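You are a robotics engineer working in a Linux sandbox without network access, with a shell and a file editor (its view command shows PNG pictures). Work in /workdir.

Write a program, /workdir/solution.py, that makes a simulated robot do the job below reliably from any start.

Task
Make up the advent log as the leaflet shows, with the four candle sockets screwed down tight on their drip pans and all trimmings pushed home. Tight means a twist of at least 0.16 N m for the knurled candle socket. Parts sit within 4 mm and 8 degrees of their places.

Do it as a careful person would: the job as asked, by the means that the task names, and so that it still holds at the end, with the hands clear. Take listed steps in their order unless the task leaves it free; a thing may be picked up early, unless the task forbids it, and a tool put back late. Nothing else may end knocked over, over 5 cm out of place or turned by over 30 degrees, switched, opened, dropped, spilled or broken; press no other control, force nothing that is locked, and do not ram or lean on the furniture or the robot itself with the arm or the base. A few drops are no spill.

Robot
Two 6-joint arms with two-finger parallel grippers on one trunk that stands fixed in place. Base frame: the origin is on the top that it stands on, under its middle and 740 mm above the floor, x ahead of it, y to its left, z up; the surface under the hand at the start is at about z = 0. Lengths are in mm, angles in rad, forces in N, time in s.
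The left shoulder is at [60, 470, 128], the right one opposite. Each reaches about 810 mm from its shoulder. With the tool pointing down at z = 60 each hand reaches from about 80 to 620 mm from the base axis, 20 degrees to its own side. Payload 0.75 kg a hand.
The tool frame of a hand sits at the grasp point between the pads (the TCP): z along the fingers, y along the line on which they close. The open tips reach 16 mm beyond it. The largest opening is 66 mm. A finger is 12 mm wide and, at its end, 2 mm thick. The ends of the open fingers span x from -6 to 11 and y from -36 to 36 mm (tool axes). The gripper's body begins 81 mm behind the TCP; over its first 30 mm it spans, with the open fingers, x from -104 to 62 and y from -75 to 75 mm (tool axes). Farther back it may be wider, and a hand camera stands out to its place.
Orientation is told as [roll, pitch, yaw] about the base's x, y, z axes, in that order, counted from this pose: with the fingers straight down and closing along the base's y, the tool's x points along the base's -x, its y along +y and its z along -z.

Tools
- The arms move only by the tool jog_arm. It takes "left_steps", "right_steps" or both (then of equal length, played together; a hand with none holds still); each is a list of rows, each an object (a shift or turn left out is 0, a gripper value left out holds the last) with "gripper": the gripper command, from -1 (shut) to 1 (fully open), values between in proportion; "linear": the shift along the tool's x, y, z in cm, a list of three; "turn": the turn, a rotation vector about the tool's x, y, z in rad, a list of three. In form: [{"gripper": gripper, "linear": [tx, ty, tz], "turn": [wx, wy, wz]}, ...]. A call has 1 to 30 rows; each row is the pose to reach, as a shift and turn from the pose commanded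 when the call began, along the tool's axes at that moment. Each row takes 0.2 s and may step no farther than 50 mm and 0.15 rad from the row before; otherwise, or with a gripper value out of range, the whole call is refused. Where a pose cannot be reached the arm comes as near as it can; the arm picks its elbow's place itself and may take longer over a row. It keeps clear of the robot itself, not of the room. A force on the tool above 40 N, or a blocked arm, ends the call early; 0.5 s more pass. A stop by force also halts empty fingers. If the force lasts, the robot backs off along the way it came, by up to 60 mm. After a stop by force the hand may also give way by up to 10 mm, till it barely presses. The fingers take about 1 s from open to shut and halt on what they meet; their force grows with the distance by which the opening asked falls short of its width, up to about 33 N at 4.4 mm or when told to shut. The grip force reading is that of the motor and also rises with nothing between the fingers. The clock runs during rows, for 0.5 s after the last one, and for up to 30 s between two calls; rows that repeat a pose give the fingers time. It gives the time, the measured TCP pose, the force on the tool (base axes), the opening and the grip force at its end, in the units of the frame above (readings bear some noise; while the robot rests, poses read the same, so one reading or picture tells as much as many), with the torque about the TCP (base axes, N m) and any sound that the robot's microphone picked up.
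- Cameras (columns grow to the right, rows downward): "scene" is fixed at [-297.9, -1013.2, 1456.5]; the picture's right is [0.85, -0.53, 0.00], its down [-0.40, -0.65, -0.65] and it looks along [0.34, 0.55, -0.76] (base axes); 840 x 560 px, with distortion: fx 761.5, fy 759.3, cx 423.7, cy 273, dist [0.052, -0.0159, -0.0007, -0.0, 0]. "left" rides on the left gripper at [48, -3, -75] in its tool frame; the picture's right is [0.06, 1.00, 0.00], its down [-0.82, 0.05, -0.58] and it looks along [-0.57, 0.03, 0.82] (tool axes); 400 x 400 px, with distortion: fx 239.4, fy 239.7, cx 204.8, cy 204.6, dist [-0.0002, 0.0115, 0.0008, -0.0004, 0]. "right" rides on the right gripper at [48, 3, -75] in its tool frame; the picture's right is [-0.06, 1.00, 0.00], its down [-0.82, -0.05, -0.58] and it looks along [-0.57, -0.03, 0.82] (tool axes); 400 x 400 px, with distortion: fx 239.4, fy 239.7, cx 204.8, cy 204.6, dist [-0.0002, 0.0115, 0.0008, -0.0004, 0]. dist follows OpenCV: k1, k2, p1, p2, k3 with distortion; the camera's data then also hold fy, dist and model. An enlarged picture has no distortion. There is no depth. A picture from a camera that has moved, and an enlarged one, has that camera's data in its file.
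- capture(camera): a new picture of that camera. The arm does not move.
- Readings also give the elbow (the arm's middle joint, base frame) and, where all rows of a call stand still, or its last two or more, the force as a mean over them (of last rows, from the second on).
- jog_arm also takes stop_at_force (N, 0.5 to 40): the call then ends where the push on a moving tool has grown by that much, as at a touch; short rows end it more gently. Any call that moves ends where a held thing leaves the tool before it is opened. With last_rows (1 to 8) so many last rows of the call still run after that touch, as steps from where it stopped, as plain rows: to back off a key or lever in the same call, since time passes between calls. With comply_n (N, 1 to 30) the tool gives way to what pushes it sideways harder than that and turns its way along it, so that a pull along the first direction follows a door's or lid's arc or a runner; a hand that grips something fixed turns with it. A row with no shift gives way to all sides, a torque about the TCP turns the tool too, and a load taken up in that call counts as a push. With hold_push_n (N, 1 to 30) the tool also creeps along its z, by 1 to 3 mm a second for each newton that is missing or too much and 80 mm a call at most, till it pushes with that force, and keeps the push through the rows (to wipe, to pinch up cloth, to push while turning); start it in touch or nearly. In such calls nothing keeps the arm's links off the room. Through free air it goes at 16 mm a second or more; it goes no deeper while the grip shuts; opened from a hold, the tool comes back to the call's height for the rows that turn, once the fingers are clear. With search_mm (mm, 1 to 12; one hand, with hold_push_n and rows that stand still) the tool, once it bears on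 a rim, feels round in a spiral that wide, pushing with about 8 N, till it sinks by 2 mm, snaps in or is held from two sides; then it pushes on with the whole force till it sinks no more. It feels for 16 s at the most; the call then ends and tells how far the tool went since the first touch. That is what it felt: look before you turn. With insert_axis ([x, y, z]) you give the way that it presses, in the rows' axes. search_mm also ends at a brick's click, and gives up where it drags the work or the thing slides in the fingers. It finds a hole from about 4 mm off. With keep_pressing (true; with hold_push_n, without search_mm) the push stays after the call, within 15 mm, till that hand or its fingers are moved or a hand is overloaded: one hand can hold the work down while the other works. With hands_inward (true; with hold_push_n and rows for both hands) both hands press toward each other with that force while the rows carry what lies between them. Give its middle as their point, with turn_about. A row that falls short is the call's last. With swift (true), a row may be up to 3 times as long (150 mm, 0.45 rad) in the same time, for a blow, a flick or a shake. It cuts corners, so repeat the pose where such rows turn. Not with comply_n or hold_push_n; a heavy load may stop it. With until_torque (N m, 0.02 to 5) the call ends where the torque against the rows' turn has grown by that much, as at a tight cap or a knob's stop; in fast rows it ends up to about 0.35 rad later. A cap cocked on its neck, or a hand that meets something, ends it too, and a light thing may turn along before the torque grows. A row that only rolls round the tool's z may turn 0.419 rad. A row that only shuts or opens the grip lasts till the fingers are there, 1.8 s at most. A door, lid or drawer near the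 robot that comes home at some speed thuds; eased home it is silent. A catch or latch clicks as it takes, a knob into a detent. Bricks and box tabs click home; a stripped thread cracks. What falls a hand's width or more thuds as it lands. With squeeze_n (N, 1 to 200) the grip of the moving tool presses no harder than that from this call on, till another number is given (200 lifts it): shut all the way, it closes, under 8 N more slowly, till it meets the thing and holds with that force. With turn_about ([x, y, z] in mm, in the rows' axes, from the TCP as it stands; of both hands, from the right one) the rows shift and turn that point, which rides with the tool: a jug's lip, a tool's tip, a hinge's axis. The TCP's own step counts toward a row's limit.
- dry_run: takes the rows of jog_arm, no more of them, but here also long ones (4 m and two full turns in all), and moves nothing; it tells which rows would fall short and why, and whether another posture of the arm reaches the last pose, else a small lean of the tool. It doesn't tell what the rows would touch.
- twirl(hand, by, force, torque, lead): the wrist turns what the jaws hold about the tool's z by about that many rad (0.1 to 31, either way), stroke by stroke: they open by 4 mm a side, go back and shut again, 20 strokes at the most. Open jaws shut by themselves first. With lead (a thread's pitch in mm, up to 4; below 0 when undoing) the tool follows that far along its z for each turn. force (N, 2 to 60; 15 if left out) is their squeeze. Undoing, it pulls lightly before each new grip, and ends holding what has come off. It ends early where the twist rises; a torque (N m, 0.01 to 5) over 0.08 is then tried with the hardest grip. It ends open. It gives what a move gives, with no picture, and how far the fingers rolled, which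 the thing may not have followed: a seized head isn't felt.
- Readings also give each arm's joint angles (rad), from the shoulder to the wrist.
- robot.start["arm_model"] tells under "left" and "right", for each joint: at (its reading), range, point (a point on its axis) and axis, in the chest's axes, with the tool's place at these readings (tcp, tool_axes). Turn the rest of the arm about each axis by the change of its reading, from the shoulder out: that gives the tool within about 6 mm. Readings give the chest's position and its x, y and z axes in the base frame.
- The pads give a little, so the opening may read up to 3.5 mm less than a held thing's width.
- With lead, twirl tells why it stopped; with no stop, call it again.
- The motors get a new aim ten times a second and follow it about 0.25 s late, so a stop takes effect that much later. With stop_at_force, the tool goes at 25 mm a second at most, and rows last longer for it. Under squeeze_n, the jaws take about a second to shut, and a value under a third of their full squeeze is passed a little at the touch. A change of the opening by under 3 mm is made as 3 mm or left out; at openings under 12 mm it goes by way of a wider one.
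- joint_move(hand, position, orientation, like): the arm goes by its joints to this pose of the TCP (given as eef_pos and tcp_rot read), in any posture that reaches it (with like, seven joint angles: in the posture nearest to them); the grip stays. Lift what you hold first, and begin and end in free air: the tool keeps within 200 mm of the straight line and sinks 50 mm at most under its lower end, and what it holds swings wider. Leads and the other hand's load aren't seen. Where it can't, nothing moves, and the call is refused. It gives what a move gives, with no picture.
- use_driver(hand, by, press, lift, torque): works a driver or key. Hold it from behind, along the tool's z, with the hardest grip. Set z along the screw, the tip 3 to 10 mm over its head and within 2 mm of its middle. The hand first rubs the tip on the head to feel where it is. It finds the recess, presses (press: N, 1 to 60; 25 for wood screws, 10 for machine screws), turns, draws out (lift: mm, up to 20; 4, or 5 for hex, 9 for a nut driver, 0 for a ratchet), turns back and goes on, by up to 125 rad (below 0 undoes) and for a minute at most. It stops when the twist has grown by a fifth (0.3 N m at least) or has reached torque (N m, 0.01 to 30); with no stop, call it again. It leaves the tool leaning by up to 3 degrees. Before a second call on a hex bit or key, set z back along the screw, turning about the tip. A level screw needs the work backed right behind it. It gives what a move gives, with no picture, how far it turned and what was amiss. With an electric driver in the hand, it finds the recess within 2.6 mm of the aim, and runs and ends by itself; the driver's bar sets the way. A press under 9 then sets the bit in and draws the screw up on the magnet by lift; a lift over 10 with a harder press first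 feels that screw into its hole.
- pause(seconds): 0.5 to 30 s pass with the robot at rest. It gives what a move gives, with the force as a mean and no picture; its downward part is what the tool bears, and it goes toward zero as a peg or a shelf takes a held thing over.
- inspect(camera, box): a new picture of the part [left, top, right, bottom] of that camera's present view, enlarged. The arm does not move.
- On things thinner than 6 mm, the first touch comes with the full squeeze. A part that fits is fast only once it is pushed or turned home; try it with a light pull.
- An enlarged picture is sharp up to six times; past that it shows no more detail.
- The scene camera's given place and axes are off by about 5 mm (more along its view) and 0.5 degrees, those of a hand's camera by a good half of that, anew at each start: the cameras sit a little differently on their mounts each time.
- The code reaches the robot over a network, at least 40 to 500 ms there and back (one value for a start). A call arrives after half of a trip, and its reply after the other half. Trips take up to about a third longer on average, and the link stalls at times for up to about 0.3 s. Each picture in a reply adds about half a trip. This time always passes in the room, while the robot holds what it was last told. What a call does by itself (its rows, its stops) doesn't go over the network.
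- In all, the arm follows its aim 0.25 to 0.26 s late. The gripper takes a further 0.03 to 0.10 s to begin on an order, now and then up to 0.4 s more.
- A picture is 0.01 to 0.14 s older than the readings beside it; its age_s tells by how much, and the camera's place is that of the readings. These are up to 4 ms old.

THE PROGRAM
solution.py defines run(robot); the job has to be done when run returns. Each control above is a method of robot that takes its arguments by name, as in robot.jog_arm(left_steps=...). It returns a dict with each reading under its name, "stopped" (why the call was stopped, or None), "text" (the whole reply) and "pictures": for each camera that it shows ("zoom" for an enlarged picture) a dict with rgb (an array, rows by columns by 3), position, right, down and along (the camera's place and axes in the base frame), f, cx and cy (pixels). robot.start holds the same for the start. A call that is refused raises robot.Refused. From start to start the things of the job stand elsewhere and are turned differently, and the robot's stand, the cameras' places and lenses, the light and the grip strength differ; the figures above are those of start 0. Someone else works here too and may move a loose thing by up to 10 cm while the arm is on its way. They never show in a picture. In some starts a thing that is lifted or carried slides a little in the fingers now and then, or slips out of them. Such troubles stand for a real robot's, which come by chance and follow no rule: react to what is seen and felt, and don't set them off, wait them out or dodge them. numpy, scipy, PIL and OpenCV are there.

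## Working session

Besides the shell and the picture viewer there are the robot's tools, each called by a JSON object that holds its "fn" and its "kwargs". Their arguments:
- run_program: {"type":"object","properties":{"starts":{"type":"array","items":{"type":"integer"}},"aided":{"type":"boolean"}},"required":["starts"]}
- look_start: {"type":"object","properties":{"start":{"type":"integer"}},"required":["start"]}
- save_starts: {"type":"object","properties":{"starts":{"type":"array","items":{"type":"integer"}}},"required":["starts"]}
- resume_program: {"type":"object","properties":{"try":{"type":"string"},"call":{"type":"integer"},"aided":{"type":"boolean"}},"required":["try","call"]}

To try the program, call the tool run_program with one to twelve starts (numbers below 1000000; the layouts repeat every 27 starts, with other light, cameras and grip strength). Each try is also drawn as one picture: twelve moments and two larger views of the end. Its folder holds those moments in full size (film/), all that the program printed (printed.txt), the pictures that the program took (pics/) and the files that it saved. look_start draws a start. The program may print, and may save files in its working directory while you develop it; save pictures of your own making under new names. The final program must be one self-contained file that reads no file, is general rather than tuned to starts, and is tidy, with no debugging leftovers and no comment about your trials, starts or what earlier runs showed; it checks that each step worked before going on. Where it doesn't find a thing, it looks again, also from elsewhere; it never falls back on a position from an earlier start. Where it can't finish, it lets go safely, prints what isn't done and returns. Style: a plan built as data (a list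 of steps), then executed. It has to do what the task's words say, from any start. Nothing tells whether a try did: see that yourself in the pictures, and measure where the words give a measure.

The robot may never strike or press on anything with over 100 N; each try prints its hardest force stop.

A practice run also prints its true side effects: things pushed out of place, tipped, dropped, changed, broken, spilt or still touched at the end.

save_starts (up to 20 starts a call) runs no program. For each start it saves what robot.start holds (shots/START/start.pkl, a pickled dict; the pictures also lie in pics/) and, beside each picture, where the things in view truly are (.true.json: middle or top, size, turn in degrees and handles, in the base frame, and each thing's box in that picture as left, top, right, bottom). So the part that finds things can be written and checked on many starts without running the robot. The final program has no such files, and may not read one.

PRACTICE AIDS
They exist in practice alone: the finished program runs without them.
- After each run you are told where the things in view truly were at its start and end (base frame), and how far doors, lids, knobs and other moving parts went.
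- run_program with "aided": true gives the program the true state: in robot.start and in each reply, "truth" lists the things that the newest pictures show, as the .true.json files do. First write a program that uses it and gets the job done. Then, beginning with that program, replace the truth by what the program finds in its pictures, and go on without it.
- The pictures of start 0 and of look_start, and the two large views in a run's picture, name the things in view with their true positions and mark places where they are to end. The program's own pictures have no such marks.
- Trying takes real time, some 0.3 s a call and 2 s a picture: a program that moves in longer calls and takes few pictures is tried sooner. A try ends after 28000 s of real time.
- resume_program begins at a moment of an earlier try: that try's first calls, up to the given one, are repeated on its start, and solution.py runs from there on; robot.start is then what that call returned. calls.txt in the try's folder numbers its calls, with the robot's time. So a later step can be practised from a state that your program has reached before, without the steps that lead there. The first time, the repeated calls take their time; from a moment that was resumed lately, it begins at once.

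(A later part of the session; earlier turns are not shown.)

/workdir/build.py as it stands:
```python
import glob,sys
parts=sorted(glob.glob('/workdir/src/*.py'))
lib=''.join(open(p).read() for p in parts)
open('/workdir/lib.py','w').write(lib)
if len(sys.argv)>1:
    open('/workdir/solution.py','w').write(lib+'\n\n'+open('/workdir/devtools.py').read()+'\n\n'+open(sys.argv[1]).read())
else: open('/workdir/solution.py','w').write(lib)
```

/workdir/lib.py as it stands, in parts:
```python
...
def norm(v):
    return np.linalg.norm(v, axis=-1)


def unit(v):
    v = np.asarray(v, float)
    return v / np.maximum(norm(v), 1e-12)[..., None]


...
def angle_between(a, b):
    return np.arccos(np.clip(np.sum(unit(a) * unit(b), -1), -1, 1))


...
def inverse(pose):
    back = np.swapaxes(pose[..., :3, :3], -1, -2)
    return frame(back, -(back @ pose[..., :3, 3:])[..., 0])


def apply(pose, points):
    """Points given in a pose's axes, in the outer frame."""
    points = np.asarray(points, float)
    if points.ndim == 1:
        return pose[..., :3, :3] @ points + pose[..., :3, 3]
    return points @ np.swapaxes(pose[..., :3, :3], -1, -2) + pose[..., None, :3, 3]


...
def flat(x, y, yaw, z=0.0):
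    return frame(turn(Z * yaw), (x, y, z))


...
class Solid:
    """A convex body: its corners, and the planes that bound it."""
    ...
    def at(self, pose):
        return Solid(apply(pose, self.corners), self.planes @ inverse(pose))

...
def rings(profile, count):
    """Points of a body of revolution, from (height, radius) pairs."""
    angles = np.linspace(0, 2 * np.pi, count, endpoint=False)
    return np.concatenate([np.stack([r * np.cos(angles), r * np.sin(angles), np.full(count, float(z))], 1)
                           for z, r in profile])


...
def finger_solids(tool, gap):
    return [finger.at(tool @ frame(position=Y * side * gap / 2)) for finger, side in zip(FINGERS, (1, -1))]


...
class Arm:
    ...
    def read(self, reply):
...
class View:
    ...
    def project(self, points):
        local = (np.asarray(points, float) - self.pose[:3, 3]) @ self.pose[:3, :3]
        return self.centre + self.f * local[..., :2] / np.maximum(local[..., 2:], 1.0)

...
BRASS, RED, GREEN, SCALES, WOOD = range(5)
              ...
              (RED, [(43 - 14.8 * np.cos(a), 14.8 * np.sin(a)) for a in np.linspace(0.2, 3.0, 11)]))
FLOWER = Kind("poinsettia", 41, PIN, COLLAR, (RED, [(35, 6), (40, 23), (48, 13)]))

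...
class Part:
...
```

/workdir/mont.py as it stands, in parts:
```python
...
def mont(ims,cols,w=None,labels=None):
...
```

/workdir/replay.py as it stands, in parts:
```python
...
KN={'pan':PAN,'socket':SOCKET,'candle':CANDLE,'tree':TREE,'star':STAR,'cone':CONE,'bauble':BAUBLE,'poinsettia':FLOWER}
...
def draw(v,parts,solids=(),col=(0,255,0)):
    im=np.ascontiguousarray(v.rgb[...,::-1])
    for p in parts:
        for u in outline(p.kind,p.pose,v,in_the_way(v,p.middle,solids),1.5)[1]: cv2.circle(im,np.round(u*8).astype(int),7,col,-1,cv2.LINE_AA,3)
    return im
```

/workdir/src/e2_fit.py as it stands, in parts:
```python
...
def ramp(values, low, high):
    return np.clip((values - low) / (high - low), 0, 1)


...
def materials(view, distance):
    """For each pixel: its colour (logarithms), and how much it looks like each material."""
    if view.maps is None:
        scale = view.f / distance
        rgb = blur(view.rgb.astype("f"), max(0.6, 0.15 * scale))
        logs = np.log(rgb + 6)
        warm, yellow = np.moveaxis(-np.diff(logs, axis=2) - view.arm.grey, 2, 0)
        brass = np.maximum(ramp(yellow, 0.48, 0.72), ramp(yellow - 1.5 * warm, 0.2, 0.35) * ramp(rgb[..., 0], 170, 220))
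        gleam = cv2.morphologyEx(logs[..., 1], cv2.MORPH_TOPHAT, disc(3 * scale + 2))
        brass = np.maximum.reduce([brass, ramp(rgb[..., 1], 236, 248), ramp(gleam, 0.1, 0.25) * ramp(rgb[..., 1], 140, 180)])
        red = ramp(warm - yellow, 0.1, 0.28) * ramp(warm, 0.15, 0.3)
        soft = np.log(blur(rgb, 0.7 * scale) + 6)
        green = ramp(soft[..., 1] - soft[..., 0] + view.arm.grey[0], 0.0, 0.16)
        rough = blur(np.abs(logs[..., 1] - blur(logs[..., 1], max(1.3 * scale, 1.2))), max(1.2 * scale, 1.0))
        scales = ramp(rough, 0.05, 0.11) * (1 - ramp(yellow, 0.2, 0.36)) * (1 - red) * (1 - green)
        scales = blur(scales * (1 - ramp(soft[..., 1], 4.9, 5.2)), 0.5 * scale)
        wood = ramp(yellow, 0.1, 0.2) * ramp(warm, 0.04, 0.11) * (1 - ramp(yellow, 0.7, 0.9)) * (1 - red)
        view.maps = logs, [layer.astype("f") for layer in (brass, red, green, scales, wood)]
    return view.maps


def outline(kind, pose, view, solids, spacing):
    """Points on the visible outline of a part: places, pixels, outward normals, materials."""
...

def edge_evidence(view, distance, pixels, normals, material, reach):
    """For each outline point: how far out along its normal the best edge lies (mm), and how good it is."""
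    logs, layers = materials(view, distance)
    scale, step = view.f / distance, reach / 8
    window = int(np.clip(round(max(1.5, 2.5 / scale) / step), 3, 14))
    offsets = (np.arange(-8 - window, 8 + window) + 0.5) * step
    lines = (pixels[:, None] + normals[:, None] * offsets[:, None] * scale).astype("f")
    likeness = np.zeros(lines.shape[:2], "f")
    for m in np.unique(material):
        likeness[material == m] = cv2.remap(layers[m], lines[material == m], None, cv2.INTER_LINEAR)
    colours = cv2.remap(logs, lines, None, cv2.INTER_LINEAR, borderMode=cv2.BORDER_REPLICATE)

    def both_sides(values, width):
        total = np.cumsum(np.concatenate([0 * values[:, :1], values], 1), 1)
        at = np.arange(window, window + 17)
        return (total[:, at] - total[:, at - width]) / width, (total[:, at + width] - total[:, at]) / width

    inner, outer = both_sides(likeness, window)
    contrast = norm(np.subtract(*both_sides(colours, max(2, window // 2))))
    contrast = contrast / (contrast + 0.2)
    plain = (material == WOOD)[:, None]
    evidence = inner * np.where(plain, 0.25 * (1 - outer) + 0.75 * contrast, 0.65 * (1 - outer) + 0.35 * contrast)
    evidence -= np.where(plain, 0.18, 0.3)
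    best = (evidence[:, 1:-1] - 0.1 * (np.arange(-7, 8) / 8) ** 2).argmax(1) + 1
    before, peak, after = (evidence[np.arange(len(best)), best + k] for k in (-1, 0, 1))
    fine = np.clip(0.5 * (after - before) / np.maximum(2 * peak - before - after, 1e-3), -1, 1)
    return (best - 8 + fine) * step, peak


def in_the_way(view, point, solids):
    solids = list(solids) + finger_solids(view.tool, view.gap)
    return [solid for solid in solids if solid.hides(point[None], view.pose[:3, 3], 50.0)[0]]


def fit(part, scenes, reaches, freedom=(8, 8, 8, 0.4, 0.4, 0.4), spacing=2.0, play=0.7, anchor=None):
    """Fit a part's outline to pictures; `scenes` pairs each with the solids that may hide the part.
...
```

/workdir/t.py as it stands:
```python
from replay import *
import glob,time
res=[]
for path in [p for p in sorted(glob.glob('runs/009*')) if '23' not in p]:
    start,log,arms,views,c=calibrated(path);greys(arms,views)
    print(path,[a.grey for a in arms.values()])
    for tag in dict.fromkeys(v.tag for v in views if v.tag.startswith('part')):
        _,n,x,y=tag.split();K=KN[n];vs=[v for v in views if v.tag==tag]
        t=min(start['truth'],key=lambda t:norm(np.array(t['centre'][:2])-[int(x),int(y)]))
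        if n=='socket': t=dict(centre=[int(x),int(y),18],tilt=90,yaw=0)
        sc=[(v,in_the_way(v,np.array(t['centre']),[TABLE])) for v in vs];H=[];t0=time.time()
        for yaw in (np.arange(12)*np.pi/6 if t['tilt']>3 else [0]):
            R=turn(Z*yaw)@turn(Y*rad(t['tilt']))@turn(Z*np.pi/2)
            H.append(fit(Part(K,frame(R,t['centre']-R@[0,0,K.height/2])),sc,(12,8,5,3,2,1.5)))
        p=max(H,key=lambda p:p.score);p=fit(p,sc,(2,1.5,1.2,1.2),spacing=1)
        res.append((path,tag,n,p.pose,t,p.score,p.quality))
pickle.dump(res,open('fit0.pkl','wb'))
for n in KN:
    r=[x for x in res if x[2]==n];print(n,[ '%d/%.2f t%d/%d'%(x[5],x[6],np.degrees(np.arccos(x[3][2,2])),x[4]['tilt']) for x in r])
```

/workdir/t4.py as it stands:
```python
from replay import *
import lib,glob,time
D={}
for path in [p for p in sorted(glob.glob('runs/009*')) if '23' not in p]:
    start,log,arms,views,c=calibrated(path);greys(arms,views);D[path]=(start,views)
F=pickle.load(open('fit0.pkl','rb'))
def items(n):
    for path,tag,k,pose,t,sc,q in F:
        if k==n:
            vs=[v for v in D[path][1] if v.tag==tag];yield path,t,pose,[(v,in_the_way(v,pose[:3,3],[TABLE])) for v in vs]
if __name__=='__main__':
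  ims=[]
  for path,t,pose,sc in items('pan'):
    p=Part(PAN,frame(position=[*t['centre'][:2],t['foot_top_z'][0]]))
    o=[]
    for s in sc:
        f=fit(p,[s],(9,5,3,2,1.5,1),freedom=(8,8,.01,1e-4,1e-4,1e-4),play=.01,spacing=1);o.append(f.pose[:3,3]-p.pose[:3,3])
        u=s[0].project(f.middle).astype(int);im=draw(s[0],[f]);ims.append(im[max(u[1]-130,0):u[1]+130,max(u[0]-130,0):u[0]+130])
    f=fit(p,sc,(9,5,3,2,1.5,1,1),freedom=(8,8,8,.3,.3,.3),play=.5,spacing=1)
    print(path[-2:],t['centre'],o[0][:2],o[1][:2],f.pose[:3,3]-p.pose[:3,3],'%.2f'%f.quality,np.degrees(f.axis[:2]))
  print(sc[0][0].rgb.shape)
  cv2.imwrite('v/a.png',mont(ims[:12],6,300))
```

View /workdir/v/a.png

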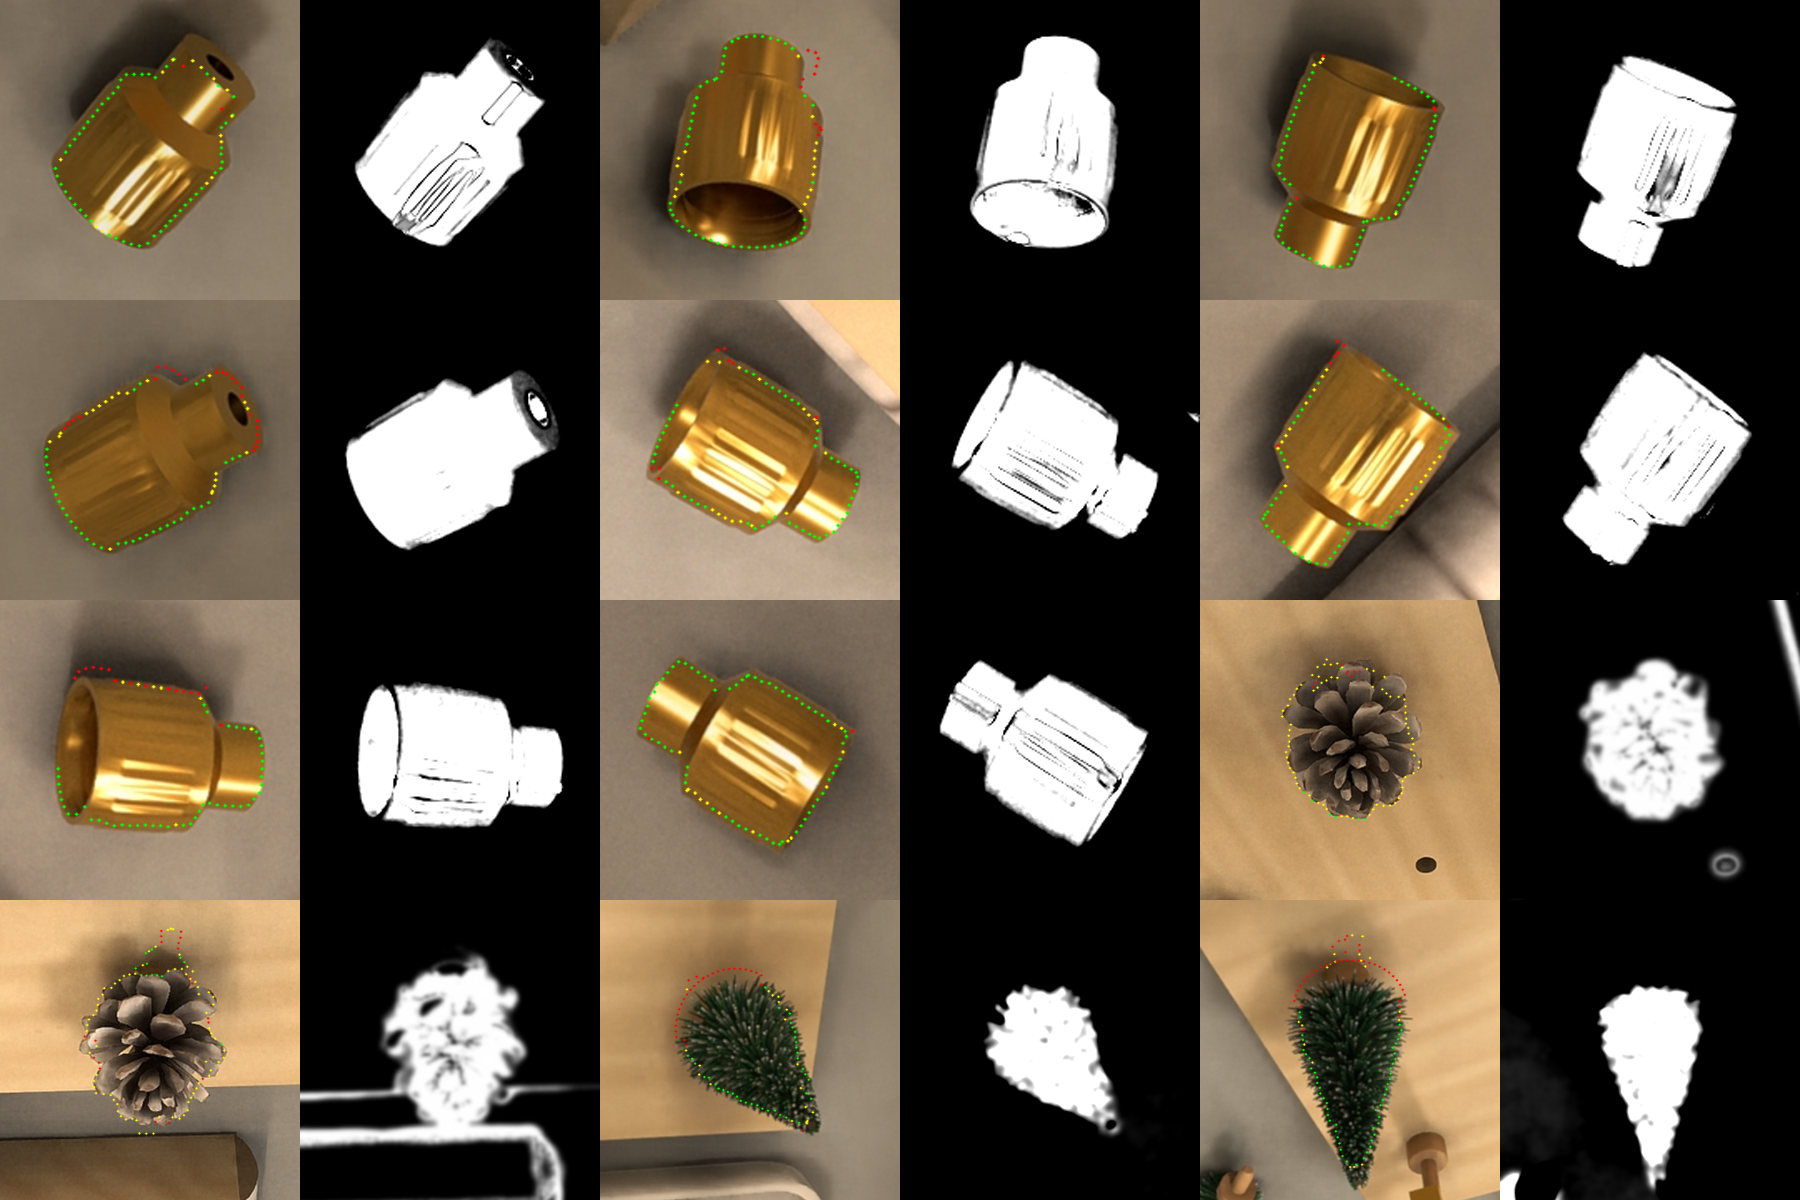

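```bash
cd /workdir && python3 - <<'E'
s=open('src/e2_fit.py').read()
s=s.replace('''        view.maps = logs, [layer''','''        tones = np.dstack([logs.mean(2), 2.5 * warm, 2.5 * yellow]).astype("f")
        view.maps = tones, [layer''')
a=s.index('def edge_evidence');b=s.index('def in_the_way')
s=s[:a]+'''def edge_evidence(view, distance, pixels, normals, material, reach):
    """For each outline point: how far out along its normal the best edge lies (mm), and how good it is."""
    tones, layers = materials(view, distance)
    scale, step = view.f / distance, reach / 8
    narrow, middling, wide = (int(np.clip(round(max(mm, px / scale) / step), least, 24))
                              for mm, px, least in ((0.7, 1.3, 2), (1.5, 2.5, 3), (3.0, 3.5, 4)))
    offsets = (np.arange(-8 - wide, 8 + wide) + 0.5) * step
    lines = (pixels[:, None] + normals[:, None] * offsets[:, None] * scale).astype("f")
    samples = np.zeros(lines.shape[:2] + (4,), "f")
    samples[..., 1:] = cv2.remap(tones, lines, None, cv2.INTER_LINEAR, borderMode=cv2.BORDER_REPLICATE)
    for m in np.unique(material):
        samples[material == m, :, 0] = cv2.remap(layers[m], lines[material == m], None, cv2.INTER_LINEAR)
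    total = np.cumsum(np.concatenate([0 * samples[:, :1], samples], 1), 1)

    def mean(width):
        return (total[:, wide + width:wide + width + 17] - total[:, wide:wide + 17]) / width

    inner, outer = ramp(mean(-wide)[..., 0], 0.15, 0.7), mean(middling)[..., 0]
    contrast = norm((mean(narrow) - mean(-narrow))[..., 1:])
    contrast = contrast / (contrast + 0.3)
    plain = (material == WOOD)[:, None]
    evidence = inner * np.where(plain, 0.2 * (1 - outer) + 0.8 * contrast, (1 - 0.7 * outer) * (0.4 + 0.7 * contrast))
    evidence -= np.where(plain, 0.18, 0.25)
    best = (evidence[:, 1:-1] - 0.1 * (np.arange(-7, 8) / 8) ** 2).argmax(1) + 1
    before, peak, after = (evidence[np.arange(len(best)), best + k] for k in (-1, 0, 1))
    fine = np.clip(0.5 * (after - before) / np.maximum(2 * peak - before - after, 1e-3), -1, 1)
    return (best - 8 + fine) * step, peak


'''+s[b:]
open('src/e2_fit.py','w').write(s)
E
python3 build.py; time python3 t.py | tail -8
cat > t9.py <<'E'
from t4 import *
for n in KN:
    K=KN[n];Zs=[];M=[]
    for path,t,pose,sc in items(n):
        for v,so in sc:
            f=fit(Part(K,pose),[(v,so)],(2,1.5),freedom=(.01,)*3+(1e-4,)*3,play=2,spacing=1) if 0 else Part(K,pose)
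            d=norm(f.middle-v.pose[:3,3]);pl,px,nr,m=outline(K,f.pose,v,so,1);miss,good=edge_evidence(v,d,px,nr,m,4. if n in('tree','cone','poinsettia') else 2.)
            l=apply(inverse(f.pose),pl);ax=unit(v.project(f.middle+f.axis)-v.project(f.middle));Zs.append(np.c_[l[:,2],nr@ax,miss,good,norm(l[:,:2])])
    A=np.concatenate(Zs);print(n)
    for z in np.arange(0,100,4):
        o=''
        for lo,hi in((-1.1,-.6),(-.6,.6),(.6,1.1)):
            s=(A[:,0]>=z-.01)&(A[:,0]<z+3.99)&(A[:,1]>lo)&(A[:,1]<=hi)
            o+=' | %4d r%4.1f m%5.2f s%4.2f g%4.2f'%(s.sum(),A[s,4].mean(),np.median(A[s,2]),A[s,2].std(),A[s,3].mean()) if s.sum()>25 else ' |'+' '*30
        if len(o.strip(' |')) and n in sys.argv: print('  z%2d'%z+o)
E
python3 t9.py socket tree cone poinsettia pan
```

```text
pan ['108/0.57 t1/0', '96/0.51 t1/0', '97/0.52 t1/0', '117/0.69 t0/0', '104/0.55 t0/0', '91/0.48 t1/0', '116/0.69 t0/0', '126/0.65 t1/0', '94/0.50 t1/0', '95/0.50 t1/0', '95/0.51 t1/0', '133/0.68 t0/0', '115/0.61 t0/0', '95/0.50 t1/0', '104/0.55 t0/0', '104/0.55 t1/0', '103/0.54 t1/0', '92/0.49 t2/0', '98/0.52 t1/0', '116/0.68 t0/0']
socket ['66/0.53 t90/90', '54/0.45 t94/90', '74/0.60 t89/90', '57/0.47 t91/90', '63/0.51 t91/90', '66/0.52 t88/90', '74/0.60 t91/90', '65/0.54 t91/90', '60/0.48 t89/90', '67/0.53 t91/90', '68/0.54 t89/90', '60/0.52 t91/90', '61/0.51 t93/90', '66/0.52 t91/90', '68/0.53 t86/90', '62/0.53 t90/90', '65/0.51 t86/90', '58/0.47 t91/90', '56/0.47 t93/90', '56/0.45 t88/90']
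candle ['68/0.42 t1/0', '66/0.41 t1/0', '68/0.42 t1/0', '71/0.44 t1/0', '65/0.41 t1/0']
tree ['104/0.47 t104/105', '101/0.47 t103/104', '108/0.49 t104/104', '95/0.44 t104/105', '41/0.28 t0/0', '96/0.44 t104/104', '110/0.45 t103/104', '108/0.45 t104/105', '49/0.33 t0/0', '102/0.45 t105/104']
star ['147/0.50 t91/92', '151/0.51 t92/92', '79/0.45 t0/0', '150/0.51 t91/92', '84/0.48 t0/0']
cone ['24/0.16 t11/0', '28/0.20 t3/0', '60/0.31 t89/90', '24/0.16 t15/0', '21/0.16 t1/0', '23/0.17 t2/0', '24/0.16 t12/0', '24/0.18 t1/0', '30/0.19 t48/37', '27/0.20 t4/0']
bauble ['82/0.55 t73/73', '75/0.47 t73/73', '87/0.55 t73/73', '84/0.55 t73/73', '84/0.53 t73/73', '69/0.45 t41/41', '62/0.49 t0/0', '88/0.54 t72/73', '91/0.53 t73/73']
poinsettia ['49/0.33 t0/0', '45/0.31 t1/0', '65/0.40 t56/58', '48/0.33 t1/0']
pan
  z 0 |  219 r 3.3 m-0.23 s0.97 g0.55 |  378 r 3.3 m 0.00 s0.55 g0.53 |  219 r 3.3 m 0.09 s0.62 g0.47
  z 8 | 2192 r26.9 m 0.28 s0.59 g0.52 | 2183 r26.9 m 0.06 s0.38 g0.65 | 2201 r26.9 m-0.19 s0.37 g0.67
socket
  z 0 |  710 r 8.4 m 0.02 s0.64 g0.56 |  377 r 8.4 m-0.29 s0.59 g0.61 |                              
  z 4 |                               |  264 r 8.4 m-0.31 s0.69 g0.65 |                              
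  z 8 |  273 r11.2 m-0.98 s0.67 g0.62 |   27 r 8.4 m-0.89 s0.98 g0.56 |                              
  z12 |  210 r13.6 m-1.12 s0.80 g0.54 |  423 r13.6 m-0.76 s0.68 g0.59 |                              
  z16 |                               |  308 r13.7 m-0.33 s0.64 g0.62 |                              
  z20 |                               |  311 r13.7 m-0.10 s0.59 g0.64 |                              
  z24 |                               |  313 r13.7 m-0.12 s0.58 g0.64 |                              
  z28 |                               |  316 r13.8 m-0.56 s0.63 g0.61 |                              
  z32 |                               |  335 r13.6 m-0.67 s0.68 g0.55 |  982 r13.2 m 0.01 s0.57 g0.66
candle
tree
  z 0 |   79 r 1.9 m-0.07 s0.71 g0.43 |  158 r 2.6 m 0.06 s0.40 g0.53 |                              
  z 4 |                               |  134 r 3.0 m 0.05 s0.48 g0.53 |                              
  z 8 |                               |  109 r 3.0 m 0.03 s0.22 g0.57 |                              
  z12 |                               |   88 r 3.0 m 0.01 s0.23 g0.58 |                              
  z16 |  165 r 7.4 m 0.02 s0.72 g0.54 |  136 r 6.9 m 0.02 s0.60 g0.54 |                              
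  z20 |                               |  123 r 7.4 m 0.04 s0.23 g0.56 |                              
  z24 |                               |  128 r 7.4 m 0.04 s0.30 g0.60 |  243 r 7.4 m-0.05 s0.40 g0.60
  z36 |  540 r16.0 m-0.39 s1.17 g0.46 |  263 r16.0 m-0.16 s1.52 g0.47 |                              
  z40 |                               |  232 r15.7 m-0.01 s1.24 g0.49 |                              
  z44 |                               |  132 r14.5 m-0.02 s1.02 g0.49 |                              
  z48 |                               |  134 r13.4 m 0.16 s0.94 g0.50 |                              
  z52 |                               |  129 r12.4 m 0.19 s0.94 g0.49 |                              
  z56 |                               |  131 r11.4 m 0.22 s0.81 g0.49 |                              
  z60 |                               |  137 r10.3 m 0.17 s0.84 g0.50 |                              
  z64 |                               |  131 r 9.2 m 0.31 s0.76 g0.49 |                              
  z68 |                               |  130 r 8.2 m 0.17 s0.69 g0.49 |                              
  z72 |                               |  132 r 7.2 m 0.09 s0.59 g0.50 |                              
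  z76 |                               |  130 r 6.2 m 0.33 s0.59 g0.51 |                              
  z80 |                               |  127 r 5.1 m 0.21 s0.48 g0.51 |                              
  z84 |                               |  133 r 4.1 m 0.19 s0.43 g0.52 |                              
  z88 |                               |  136 r 3.1 m 0.16 s0.55 g0.50 |                              
  z92 |                               |  127 r 2.0 m 0.00 s0.82 g0.40 |                              
  z96 |                               |                               |   61 r 1.5 m-1.25 s1.03 g0.52
star
cone
  z 0 |   92 r 2.2 m-0.14 s1.42 g0.14 |   91 r 2.8 m-0.02 s1.17 g0.18 |                              
  z 4 |                               |   78 r 3.0 m-0.11 s1.28 g0.24 |                              
  z 8 |                               |   47 r 3.0 m 0.20 s1.19 g0.27 |                              
  z16 |  124 r 7.4 m 0.02 s1.38 g0.21 |   71 r 7.1 m 0.14 s1.33 g0.22 |                              
  z20 |                               |   29 r 7.4 m 0.18 s0.93 g0.47 |                              
  z24 |                               |                               |   32 r 7.4 m 0.07 s0.63 g0.57
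  z28 |  177 r11.3 m 1.31 s1.63 g0.35 |                               |                              
  z32 |  414 r15.9 m 1.51 s1.58 g0.32 |  128 r15.9 m 0.58 s1.54 g0.28 |                              
  z36 |                               |  108 r16.6 m 0.83 s1.61 g0.29 |                              
  z40 |                               |  415 r17.4 m 0.14 s1.69 g0.28 |                              
  z44 |                               |  114 r16.6 m 0.21 s1.70 g0.28 |                              
  z48 |                               |  111 r15.5 m 0.44 s1.93 g0.26 |                              
  z52 |                               |  116 r14.4 m-0.19 s1.80 g0.28 |                              
  z56 |                               |  122 r13.5 m-0.04 s1.46 g0.30 |  356 r13.3 m 0.21 s1.07 g0.32
  z60 |                               |                               |   82 r 9.2 m 0.40 s1.80 g0.30
  z64 |                               |                               |  161 r 5.4 m 0.19 s1.31 g0.32
bauble
poinsettia
  z16 |   27 r 7.4 m 0.00 s0.84 g0.11 |                               |                              
  z40 |  375 r23.0 m 0.60 s2.00 g0.48 |  305 r23.0 m 0.66 s1.87 g0.57 |  338 r22.9 m 0.19 s1.11 g0.67
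  z48 |                               |                               |   26 r13.0 m-0.27 s0.75 g0.58
real	0m13.271s
user	0m13.179s
sys	0m0.267s
```

```bash
cd /workdir && cat > src/e1_parts.py <<'E'


# -------------------------------------------------------------------- parts

BRASS, RED, GREEN, SCALES, WOOD, PLANK, PAPER = range(7)


class Kind:
    """A sort of thing, as convex pieces stacked along its z from the foot: (material, profile or corners).

    `middle` is the height and `size` the radius of its coloured body, `rests` the tilts at which it
    may lie (degrees), `grips` the (piece, height, width) at which it may be held, the best first.
    """

    def __init__(self, name, pieces, middle=0.0, size=0.0, rests=(), grips=(), seen=None, bore=None):
        self.name, self.middle, self.size, self.rests, self.grips = name, Z * middle, size, rests, grips
        self.materials = [material for material, _ in pieces]
        self.colour = self.materials[-1]
        fine, coarse = ([rings(shape, count) if len(shape[0]) == 2 else np.array(shape, float) for shape in shapes]
                        for shapes, count in (([seen] if seen else [s for _, s in pieces], 40),
                                              ([s for _, s in pieces], 12)))
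        self.pieces, self.solids = fine, [Solid(corners) for corners in coarse]
        self.bore = bore and rings([bore], 24)
        self.corners = np.concatenate(coarse)
        self.height = self.corners[:, 2].max()
        self.balls = np.c_[self.corners, np.zeros(len(self.corners))]


def star_point(k, centre=68.0, long=24.0, short=10.3, half=5.0):
    angles = 2 * np.pi * (k + np.array([-0.5, 0, 0.5, 0])) / 5
    return [(r * np.sin(a), y, centre + r * np.cos(a)) for a, r in zip(angles, (short, long, short, 0))
            for y in (-half, half)]


def slab(name, length, width, thickness):
    corners = list(itertools.product((-length / 2, length / 2), (-width / 2, width / 2), (thickness, 0)))
    return Kind(name, [(PLANK, corners)], thickness, seen=corners[::2])


STEM = [(WOOD, [(0, 1.7), (3, 3), (18, 3)]), (WOOD, [(18, 7.4), (27, 7.4)])]
STEM_GRIPS = [(1, 22.5, 14.8), (0, 10.0, 6.0)]
BALL = [(43 - 14.8 * np.cos(a), 14.8 * np.sin(a)) for a in np.linspace(0.2, 3.0, 11)]
PAN = Kind("drip pan", [(BRASS, [(0, 8), (4, 27), (11, 27)])], 6, 27, (0, 30), [(0, 7.5, 54.0)],
           seen=[(10.5, 26.9)], bore=(1.2, 3.3))
SOCKET = Kind("socket", [(BRASS, [(0, 8.1), (10.5, 8.1)]), (BRASS, [(10.5, 8.3), (14.3, 13), (23, 13.7), (35, 13.1)])],
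              21, 14, (90, 0, 180), [(1, 23.0, 27.4), (0, 4.0, 16.2)])
CANDLE = Kind("candle", [(RED, [(0, 10.5), (85.5, 10.5), (96, 1.5)])], 55, 11, (0, 90), [(0, 50.0, 21.0)])
TREE = Kind("tree", STEM + [(GREEN, [(37.5, 15.5), (40, 16), (95, 1.7)])], 54, 13, (0, 104, 40),
            [(2, 41.0, 32.0)] + STEM_GRIPS)
STAR = Kind("star", STEM + [(WOOD, [(27, 3), (58, 3)])] + [(BRASS, star_point(k)) for k in range(5)], 68, 14,
            (0, 92, 40), [(3, 70.0, 10.0), (2, 38.0, 6.0)] + STEM_GRIPS)
CONE = Kind("pine cone", STEM + [(SCALES, [(27.5, 12), (33.5, 16.8), (43, 17.6), (57, 13.7), (67, 5.3)])], 46, 17,
            (0, 90, 40, 118), [(2, 42.0, 35.0)] + STEM_GRIPS)
BAUBLE = Kind("bauble", STEM + [(RED, BALL)], 43, 14, (0, 73, 40), [(2, 43.0, 29.6)] + STEM_GRIPS)
FLOWER = Kind("poinsettia", STEM + [(RED, [(35, 6), (41, 23.6), (48, 13)])], 42, 22, (0, 58, 150),
              [(2, 41.0, 50.0)] + STEM_GRIPS)
LEFT_BOARD, RIGHT_BOARD = slab("left board", 272, 188, 18), slab("right board", 272, 158, 18)
LEAFLET = Kind("leaflet", [(PAPER, [(x, y, z) for x, z in ((0, 0), (105, 275), (190, 0)) for y in (-210, 210)])],
               seen=[(x, y, z) for x, z in ((0, 0), (105, 275)) for y in (-210, 210)])


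@dataclass(eq=False)
class Part:
    kind: Kind
    pose: np.ndarray
    score: float = 0.0
    quality: float = 0.0

    @property
    def middle(self):
        return apply(self.pose, self.kind.middle)

    @property
    def foot(self):
        return self.pose[:3, 3]

    @property
    def axis(self):
        return self.pose[:3, 2]

    @property
    def tilt(self):
        return angle_between(self.axis, Z)

    @property
    def solids(self):
        return [solid.at(self.pose) for solid in self.kind.solids]
E
python3 - <<'E'
s=open('src/e2_fit.py').read()
s=s.replace('''        view.maps = tones, [layer.astype("f") for layer in (brass, red, green, scales, wood)]''','''        paper = (1 - ramp(yellow, 0.12, 0.25)) * ramp(logs[..., 1], 4.6, 5.0)
        view.maps = tones, [layer.astype("f") for layer in (brass, red, green, scales, wood, wood, paper)]''')
s=s.replace("plain = (material == WOOD)[:, None]","plain = np.isin(material, (WOOD, PAPER))[:, None]")
open('src/e2_fit.py','w').write(s)
E
python3 build.py; cat > t10.py <<'E'
from t4 import *
ims=[]
for path,(start,views) in D.items():
    V=[v for v in views if v.tag in('survey','cal')];o=[]
    for v in V: materials(v,330)
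    for K,p in ((LEFT_BOARD,(364,345)),(RIGHT_BOARD,(364,-315)),(LEAFLET,(535,10))):
        t0=time.time()
        sc=[(v,finger_solids(v.tool,v.gap)) for v in V if np.all(np.abs(v.project(np.r_[p,20])-200)<260) and ((apply(flat(*p,0),K.corners)-v.pose[:3,3])@v.pose[:3,2]).min()>30]
        f=fit(Part(K,flat(*p,0)),sc,(40,30,20,12,8,5,3,3),freedom=(50,50,.01,1e-4,1e-4,.15),spacing=8,play=1.)
        print(path[-2:],K.name,len(sc),f.foot,'%.1f q%.2f'%(np.degrees(f.pose[1,0]),f.quality),'%.2f s'%(time.time()-t0));o.append(f)
        A=[]
        for v,so in sc:
            pl,px,nr,m=outline(K,f.pose,v,so,8)
            if len(pl)>2: A.append(np.c_[apply(inverse(f.pose),pl),np.array(edge_evidence(v,norm(pl-v.pose[:3,3]).mean(),px,nr,m,8.)).T])
        A=np.concatenate(A);lo,hi=K.pieces[0].min(0),K.pieces[0].max(0)
        print('     ',[np.round([np.median(A[s,3]),np.mean(A[s,4]),s.sum()],1) for s in (A[:,0]<lo[0]+.01,A[:,0]>hi[0]-.01,A[:,1]<lo[1]+.01,A[:,1]>hi[1]-.01) if s.any()])
    if path[-2:] in('t0','20'):
        for v,_ in sc[:6]: ims.append(draw(v,o))
cv2.imwrite('v/a.png',mont(ims,4,400))
E
python3 t10.py
```

```text
t0 left board 18 [365.81 341.93   0.  ] -0.0 q0.16 0.13 s
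      [array([  3.4,   0.4, 190. ]), array([  0.8,   0.4, 250. ]), array([ -0.7,   0.2, 499. ]), array([  2.5,   0.3, 358. ])]
t0 right board 18 [ 367.04 -310.18    0.  ] 0.2 q0.15 0.12 s
      [array([  2.3,   0.4, 132. ]), array([  0.8,   0.4, 236. ]), array([  7. ,   0.1, 343. ]), array([  1.1,   0.3, 503. ])]
t0 leaflet 16 [522.47   9.09   0.  ] 4.0 q0.22 0.12 s
      [array([ -0.5,   0.4, 476. ]), array([ 0. , -0.1, 92. ]), array([ -0.6,   0.2, 218. ]), array([ -0.1,   0.3, 230. ])]
10 left board 18 [367.13 361.85   0.  ] 1.7 q0.16 0.13 s
      [array([  1.9,   0.4, 204. ]), array([  1. ,   0.4, 240. ]), array([ -0.6,   0.2, 498. ]), array([  2.8,   0.3, 388. ])]
10 right board 17 [ 373.55 -307.33    0.  ] 0.4 q0.15 0.14 s
      [array([  2.2,   0.3, 155. ]), array([  0.8,   0.4, 229. ]), array([  6.9,   0.2, 360. ]), array([  0.3,   0.3, 472. ])]
10 leaflet 17 [538.66  13.13   0.  ] 0.3 q0.20 0.13 s
      [array([ -0.9,   0.4, 485. ]), array([-0.3, -0.1, 93. ]), array([ -0.2,   0.3, 198. ]), array([ -0.5,   0.3, 195. ])]
19 left board 18 [364.21 358.72   0.  ] -0.4 q0.14 0.14 s
      [array([  2.6,   0.4, 190. ]), array([  1. ,   0.3, 240. ]), array([  0.5,   0.2, 507. ]), array([  2.7,   0.3, 384. ])]
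19 right board 17 [ 361.11 -309.65    0.  ] 0.1 q0.11 0.12 s
      [array([  1.6,   0.2, 145. ]), array([  0. ,   0.4, 217. ]), array([  5.9,   0.1, 382. ]), array([  0.3,   0.2, 458. ])]
19 leaflet 15 [526.59  11.19   0.  ] 0.2 q0.18 0.11 s
      [array([ -0.5,   0.3, 448. ]), array([-0.5, -0.2, 91. ]), array([  0. ,   0.2, 206. ]), array([ -0.1,   0.2, 193. ])]
20 left board 17 [347.94 354.74   0.  ] 3.3 q0.11 0.14 s
      [array([  2.1,   0.4, 192. ]), array([  1.9,   0.3, 245. ]), array([  0.2,   0.1, 456. ]), array([  1.1,   0.3, 391. ])]
20 right board 18 [ 361.82 -310.86    0.  ] 0.0 q0.15 0.14 s
      [array([  1.3,   0.3, 158. ]), array([  0.9,   0.4, 231. ]), array([  6.9,   0.1, 401. ]), array([  0.5,   0.3, 505. ])]
20 leaflet 17 [529.21   8.76   0.  ] 0.0 q0.23 0.13 s
      [array([ -0.6,   0.4, 412. ]), array([-0.2, -0.1, 96. ]), array([  0.2,   0.2, 183. ]), array([ -0. ,   0.3, 185. ])]
25 left board 18 [363.38 342.12   0.  ] -0.1 q0.14 0.14 s
      [array([  2.9,   0.4, 206. ]), array([  0.9,   0.4, 248. ]), array([ -1. ,   0.2, 505. ]), array([  3. ,   0.3, 391. ])]
25 right board 19 [ 364.69 -309.17    0.  ] 0.2 q0.15 0.14 s
      [array([  1.7,   0.3, 162. ]), array([  0.7,   0.4, 221. ]), array([  6.2,   0.1, 360. ]), array([  0. ,   0.3, 547. ])]
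25 leaflet 16 [522.28  14.19   0.  ] -2.9 q0.22 0.11 s
      [array([ -0.4,   0.4, 436. ]), array([-0.6, -0.1, 92. ]), array([ -0.2,   0.2, 231. ]), array([ -0.3,   0.2, 183. ])]
```

View /workdir/v/a.png

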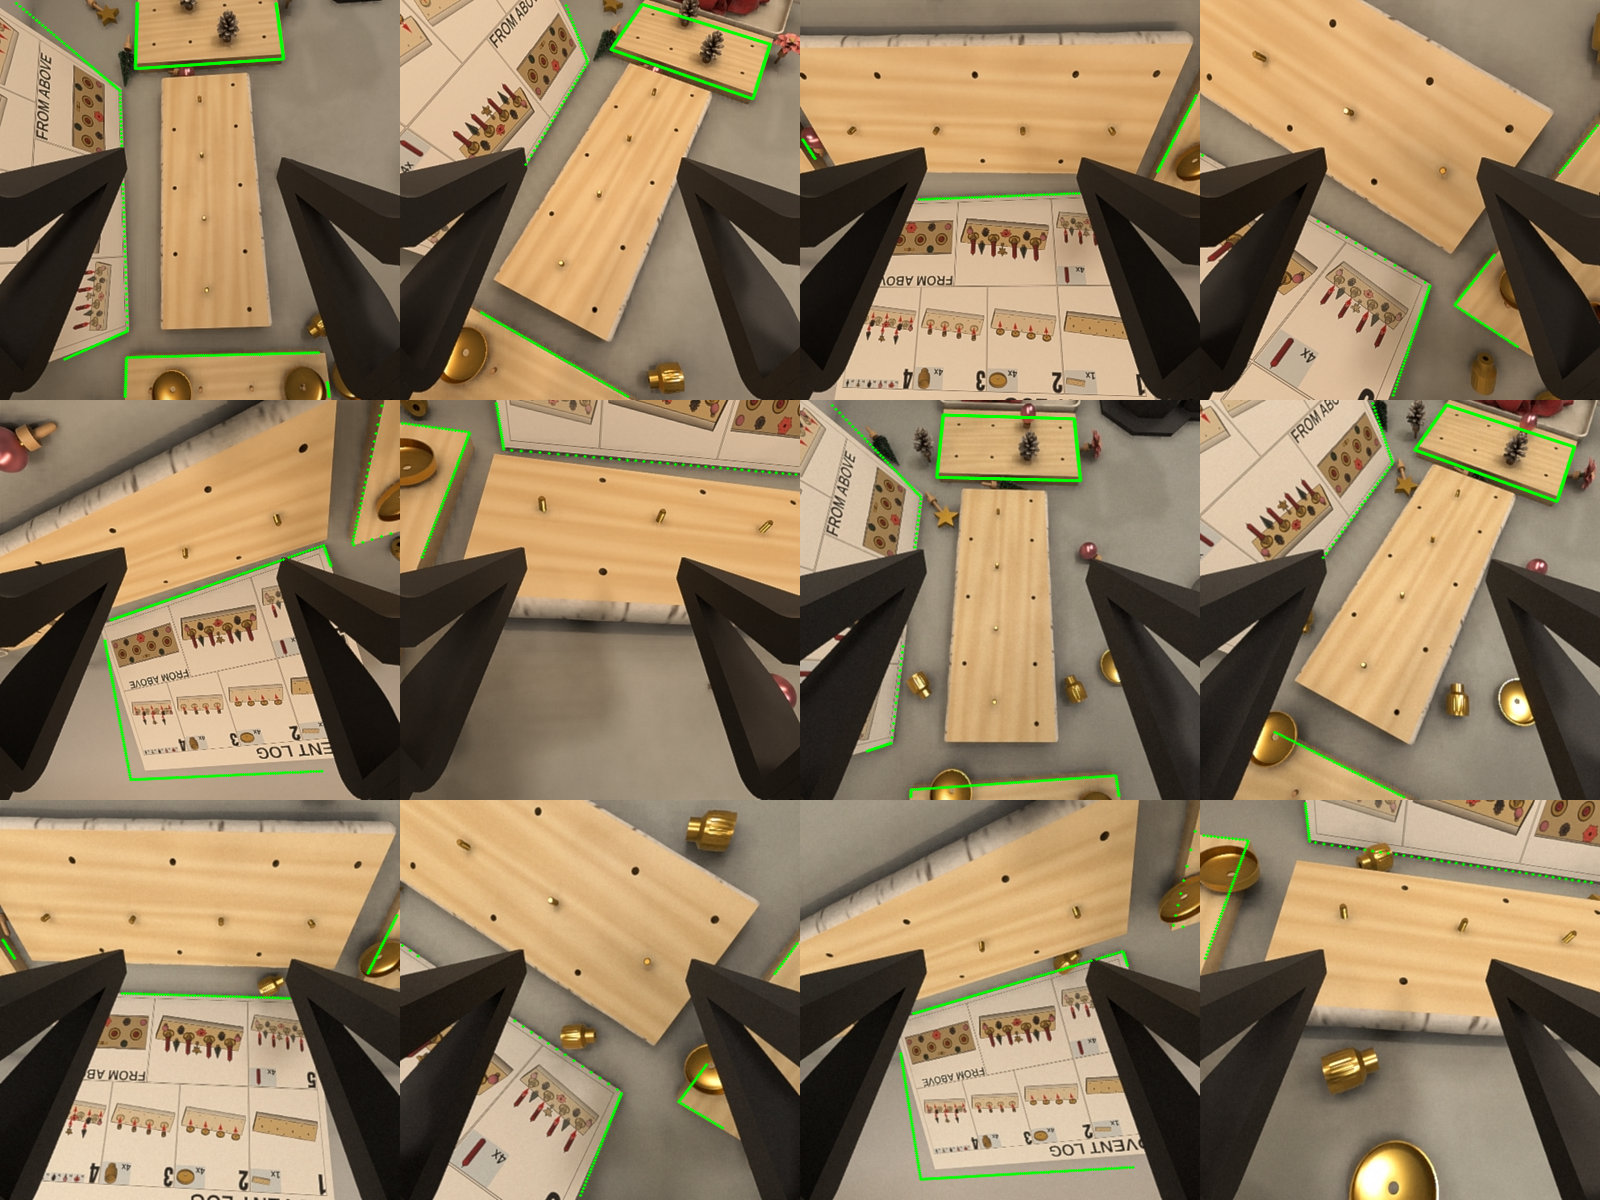

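```bash
cd /workdir && cat > t10.py <<'E'
from t4 import *
from scipy.optimize import minimize
VS={p:[v for v in views if v.tag in('survey','cal')] for p,(s,views) in D.items()}
for V in VS.values():
    for v in V: materials(v,330)
def sc_for(V,K,p): return [(v,finger_solids(v.tool,v.gap)) for v in V if np.all(np.abs(v.project(np.r_[p,20])-200)<260) and ((apply(flat(*p,0),K.corners)-v.pose[:3,3])@v.pose[:3,2]).min()>30]
def sides(K,p,reach=6.):
    A=[];P=[]
    for V in VS.values():
        sc=sc_for(V,K,p);f=fit(Part(K,flat(*p,0)),sc,(40,30,20,12,8,5,3,3),freedom=(50,50,.01,1e-4,1e-4,.15),spacing=8,play=1.);P.append(np.r_[f.foot[:2],f.quality])
        for v,so in sc:
            pl,px,nr,m=outline(K,f.pose,v,so,8)
            if len(pl)>2: A.append(np.c_[apply(inverse(f.pose),pl),np.array(edge_evidence(v,norm(pl-v.pose[:3,3]).mean(),px,nr,m,reach)).T])
    A=np.concatenate(A);lo,hi=K.pieces[0].min(0),K.pieces[0].max(0)
    print(K.name,np.mean(P,0),[np.round([np.median(A[s,3]),np.mean(A[s,4])],1) for s in (A[:,0]<lo[0]+.01,A[:,0]>hi[0]-.01,A[:,1]<lo[1]+.01,A[:,1]>hi[1]-.01) if s.any()])
sides(slab('L',276,194,18),(364,345));sides(slab('R',276,168,18),(364,-315));sides(slab('log',150,400,36.2),(378,10))
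for x,z in ((105,275),(115,270),(125,265),(105,255),(115,255),(125,250),(135,260)):
    sides(Kind("leaflet%d %d"%(x,z), [(PAPER, [(a, y, b) for a, b in ((0, 0), (x, z), (190, 0)) for y in (-210, 210)])],seen=[(a, y, b) for a, b in ((0, 0), (x, z)) for y in (-210, 210)]),(530,10),14.)
E
python3 t10.py
```

```text
L [361.48 351.82   0.17] [array([0. , 0.4]), array([-0.6,  0.4]), array([-1.5,  0.2]), array([0. , 0.3])]
R [ 365.14 -311.95    0.17] [array([-0.8,  0.3]), array([-0.7,  0.4]), array([1.9, 0.3]), array([0. , 0.2])]
log [375.36  10.88   0.12] [array([-2.7,  0.3]), array([-4.8,  0.3]), array([0.9, 0.3]), array([0.4, 0.3])]
leaflet105 275 [527.84  11.27   0.21] [array([-0.8,  0.4]), array([-0.2, -0.1]), array([-0.3,  0.3]), array([-0.4,  0.3])]
leaflet115 270 [527.68  11.25   0.22] [array([-0.9,  0.4]), array([-11.1,   0.1]), array([-0.1,  0.3]), array([-0.2,  0.3])]
leaflet125 265 [527.47  11.24   0.25] [array([-1.1,  0.4]), array([-2.8,  0.1]), array([0.4, 0.3]), array([0.3, 0.4])]
leaflet105 255 [527.4   11.29   0.23] [array([-0.6,  0.4]), array([8.1, 0.2]), array([-0.2,  0.3]), array([-0.5,  0.4])]
leaflet115 255 [527.3   11.26   0.24] [array([-0.9,  0.4]), array([8.8, 0.2]), array([0.1, 0.3]), array([-0.1,  0.4])]
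leaflet125 250 [526.65  11.32   0.25] [array([-1.1,  0.4]), array([-3. ,  0.2]), array([0.6, 0.3]), array([0.5, 0.4])]
leaflet135 260 [526.65  11.28   0.27] [array([-1.7,  0.4]), array([5.3, 0.2]), array([1. , 0.3]), array([0.9, 0.4])]
```

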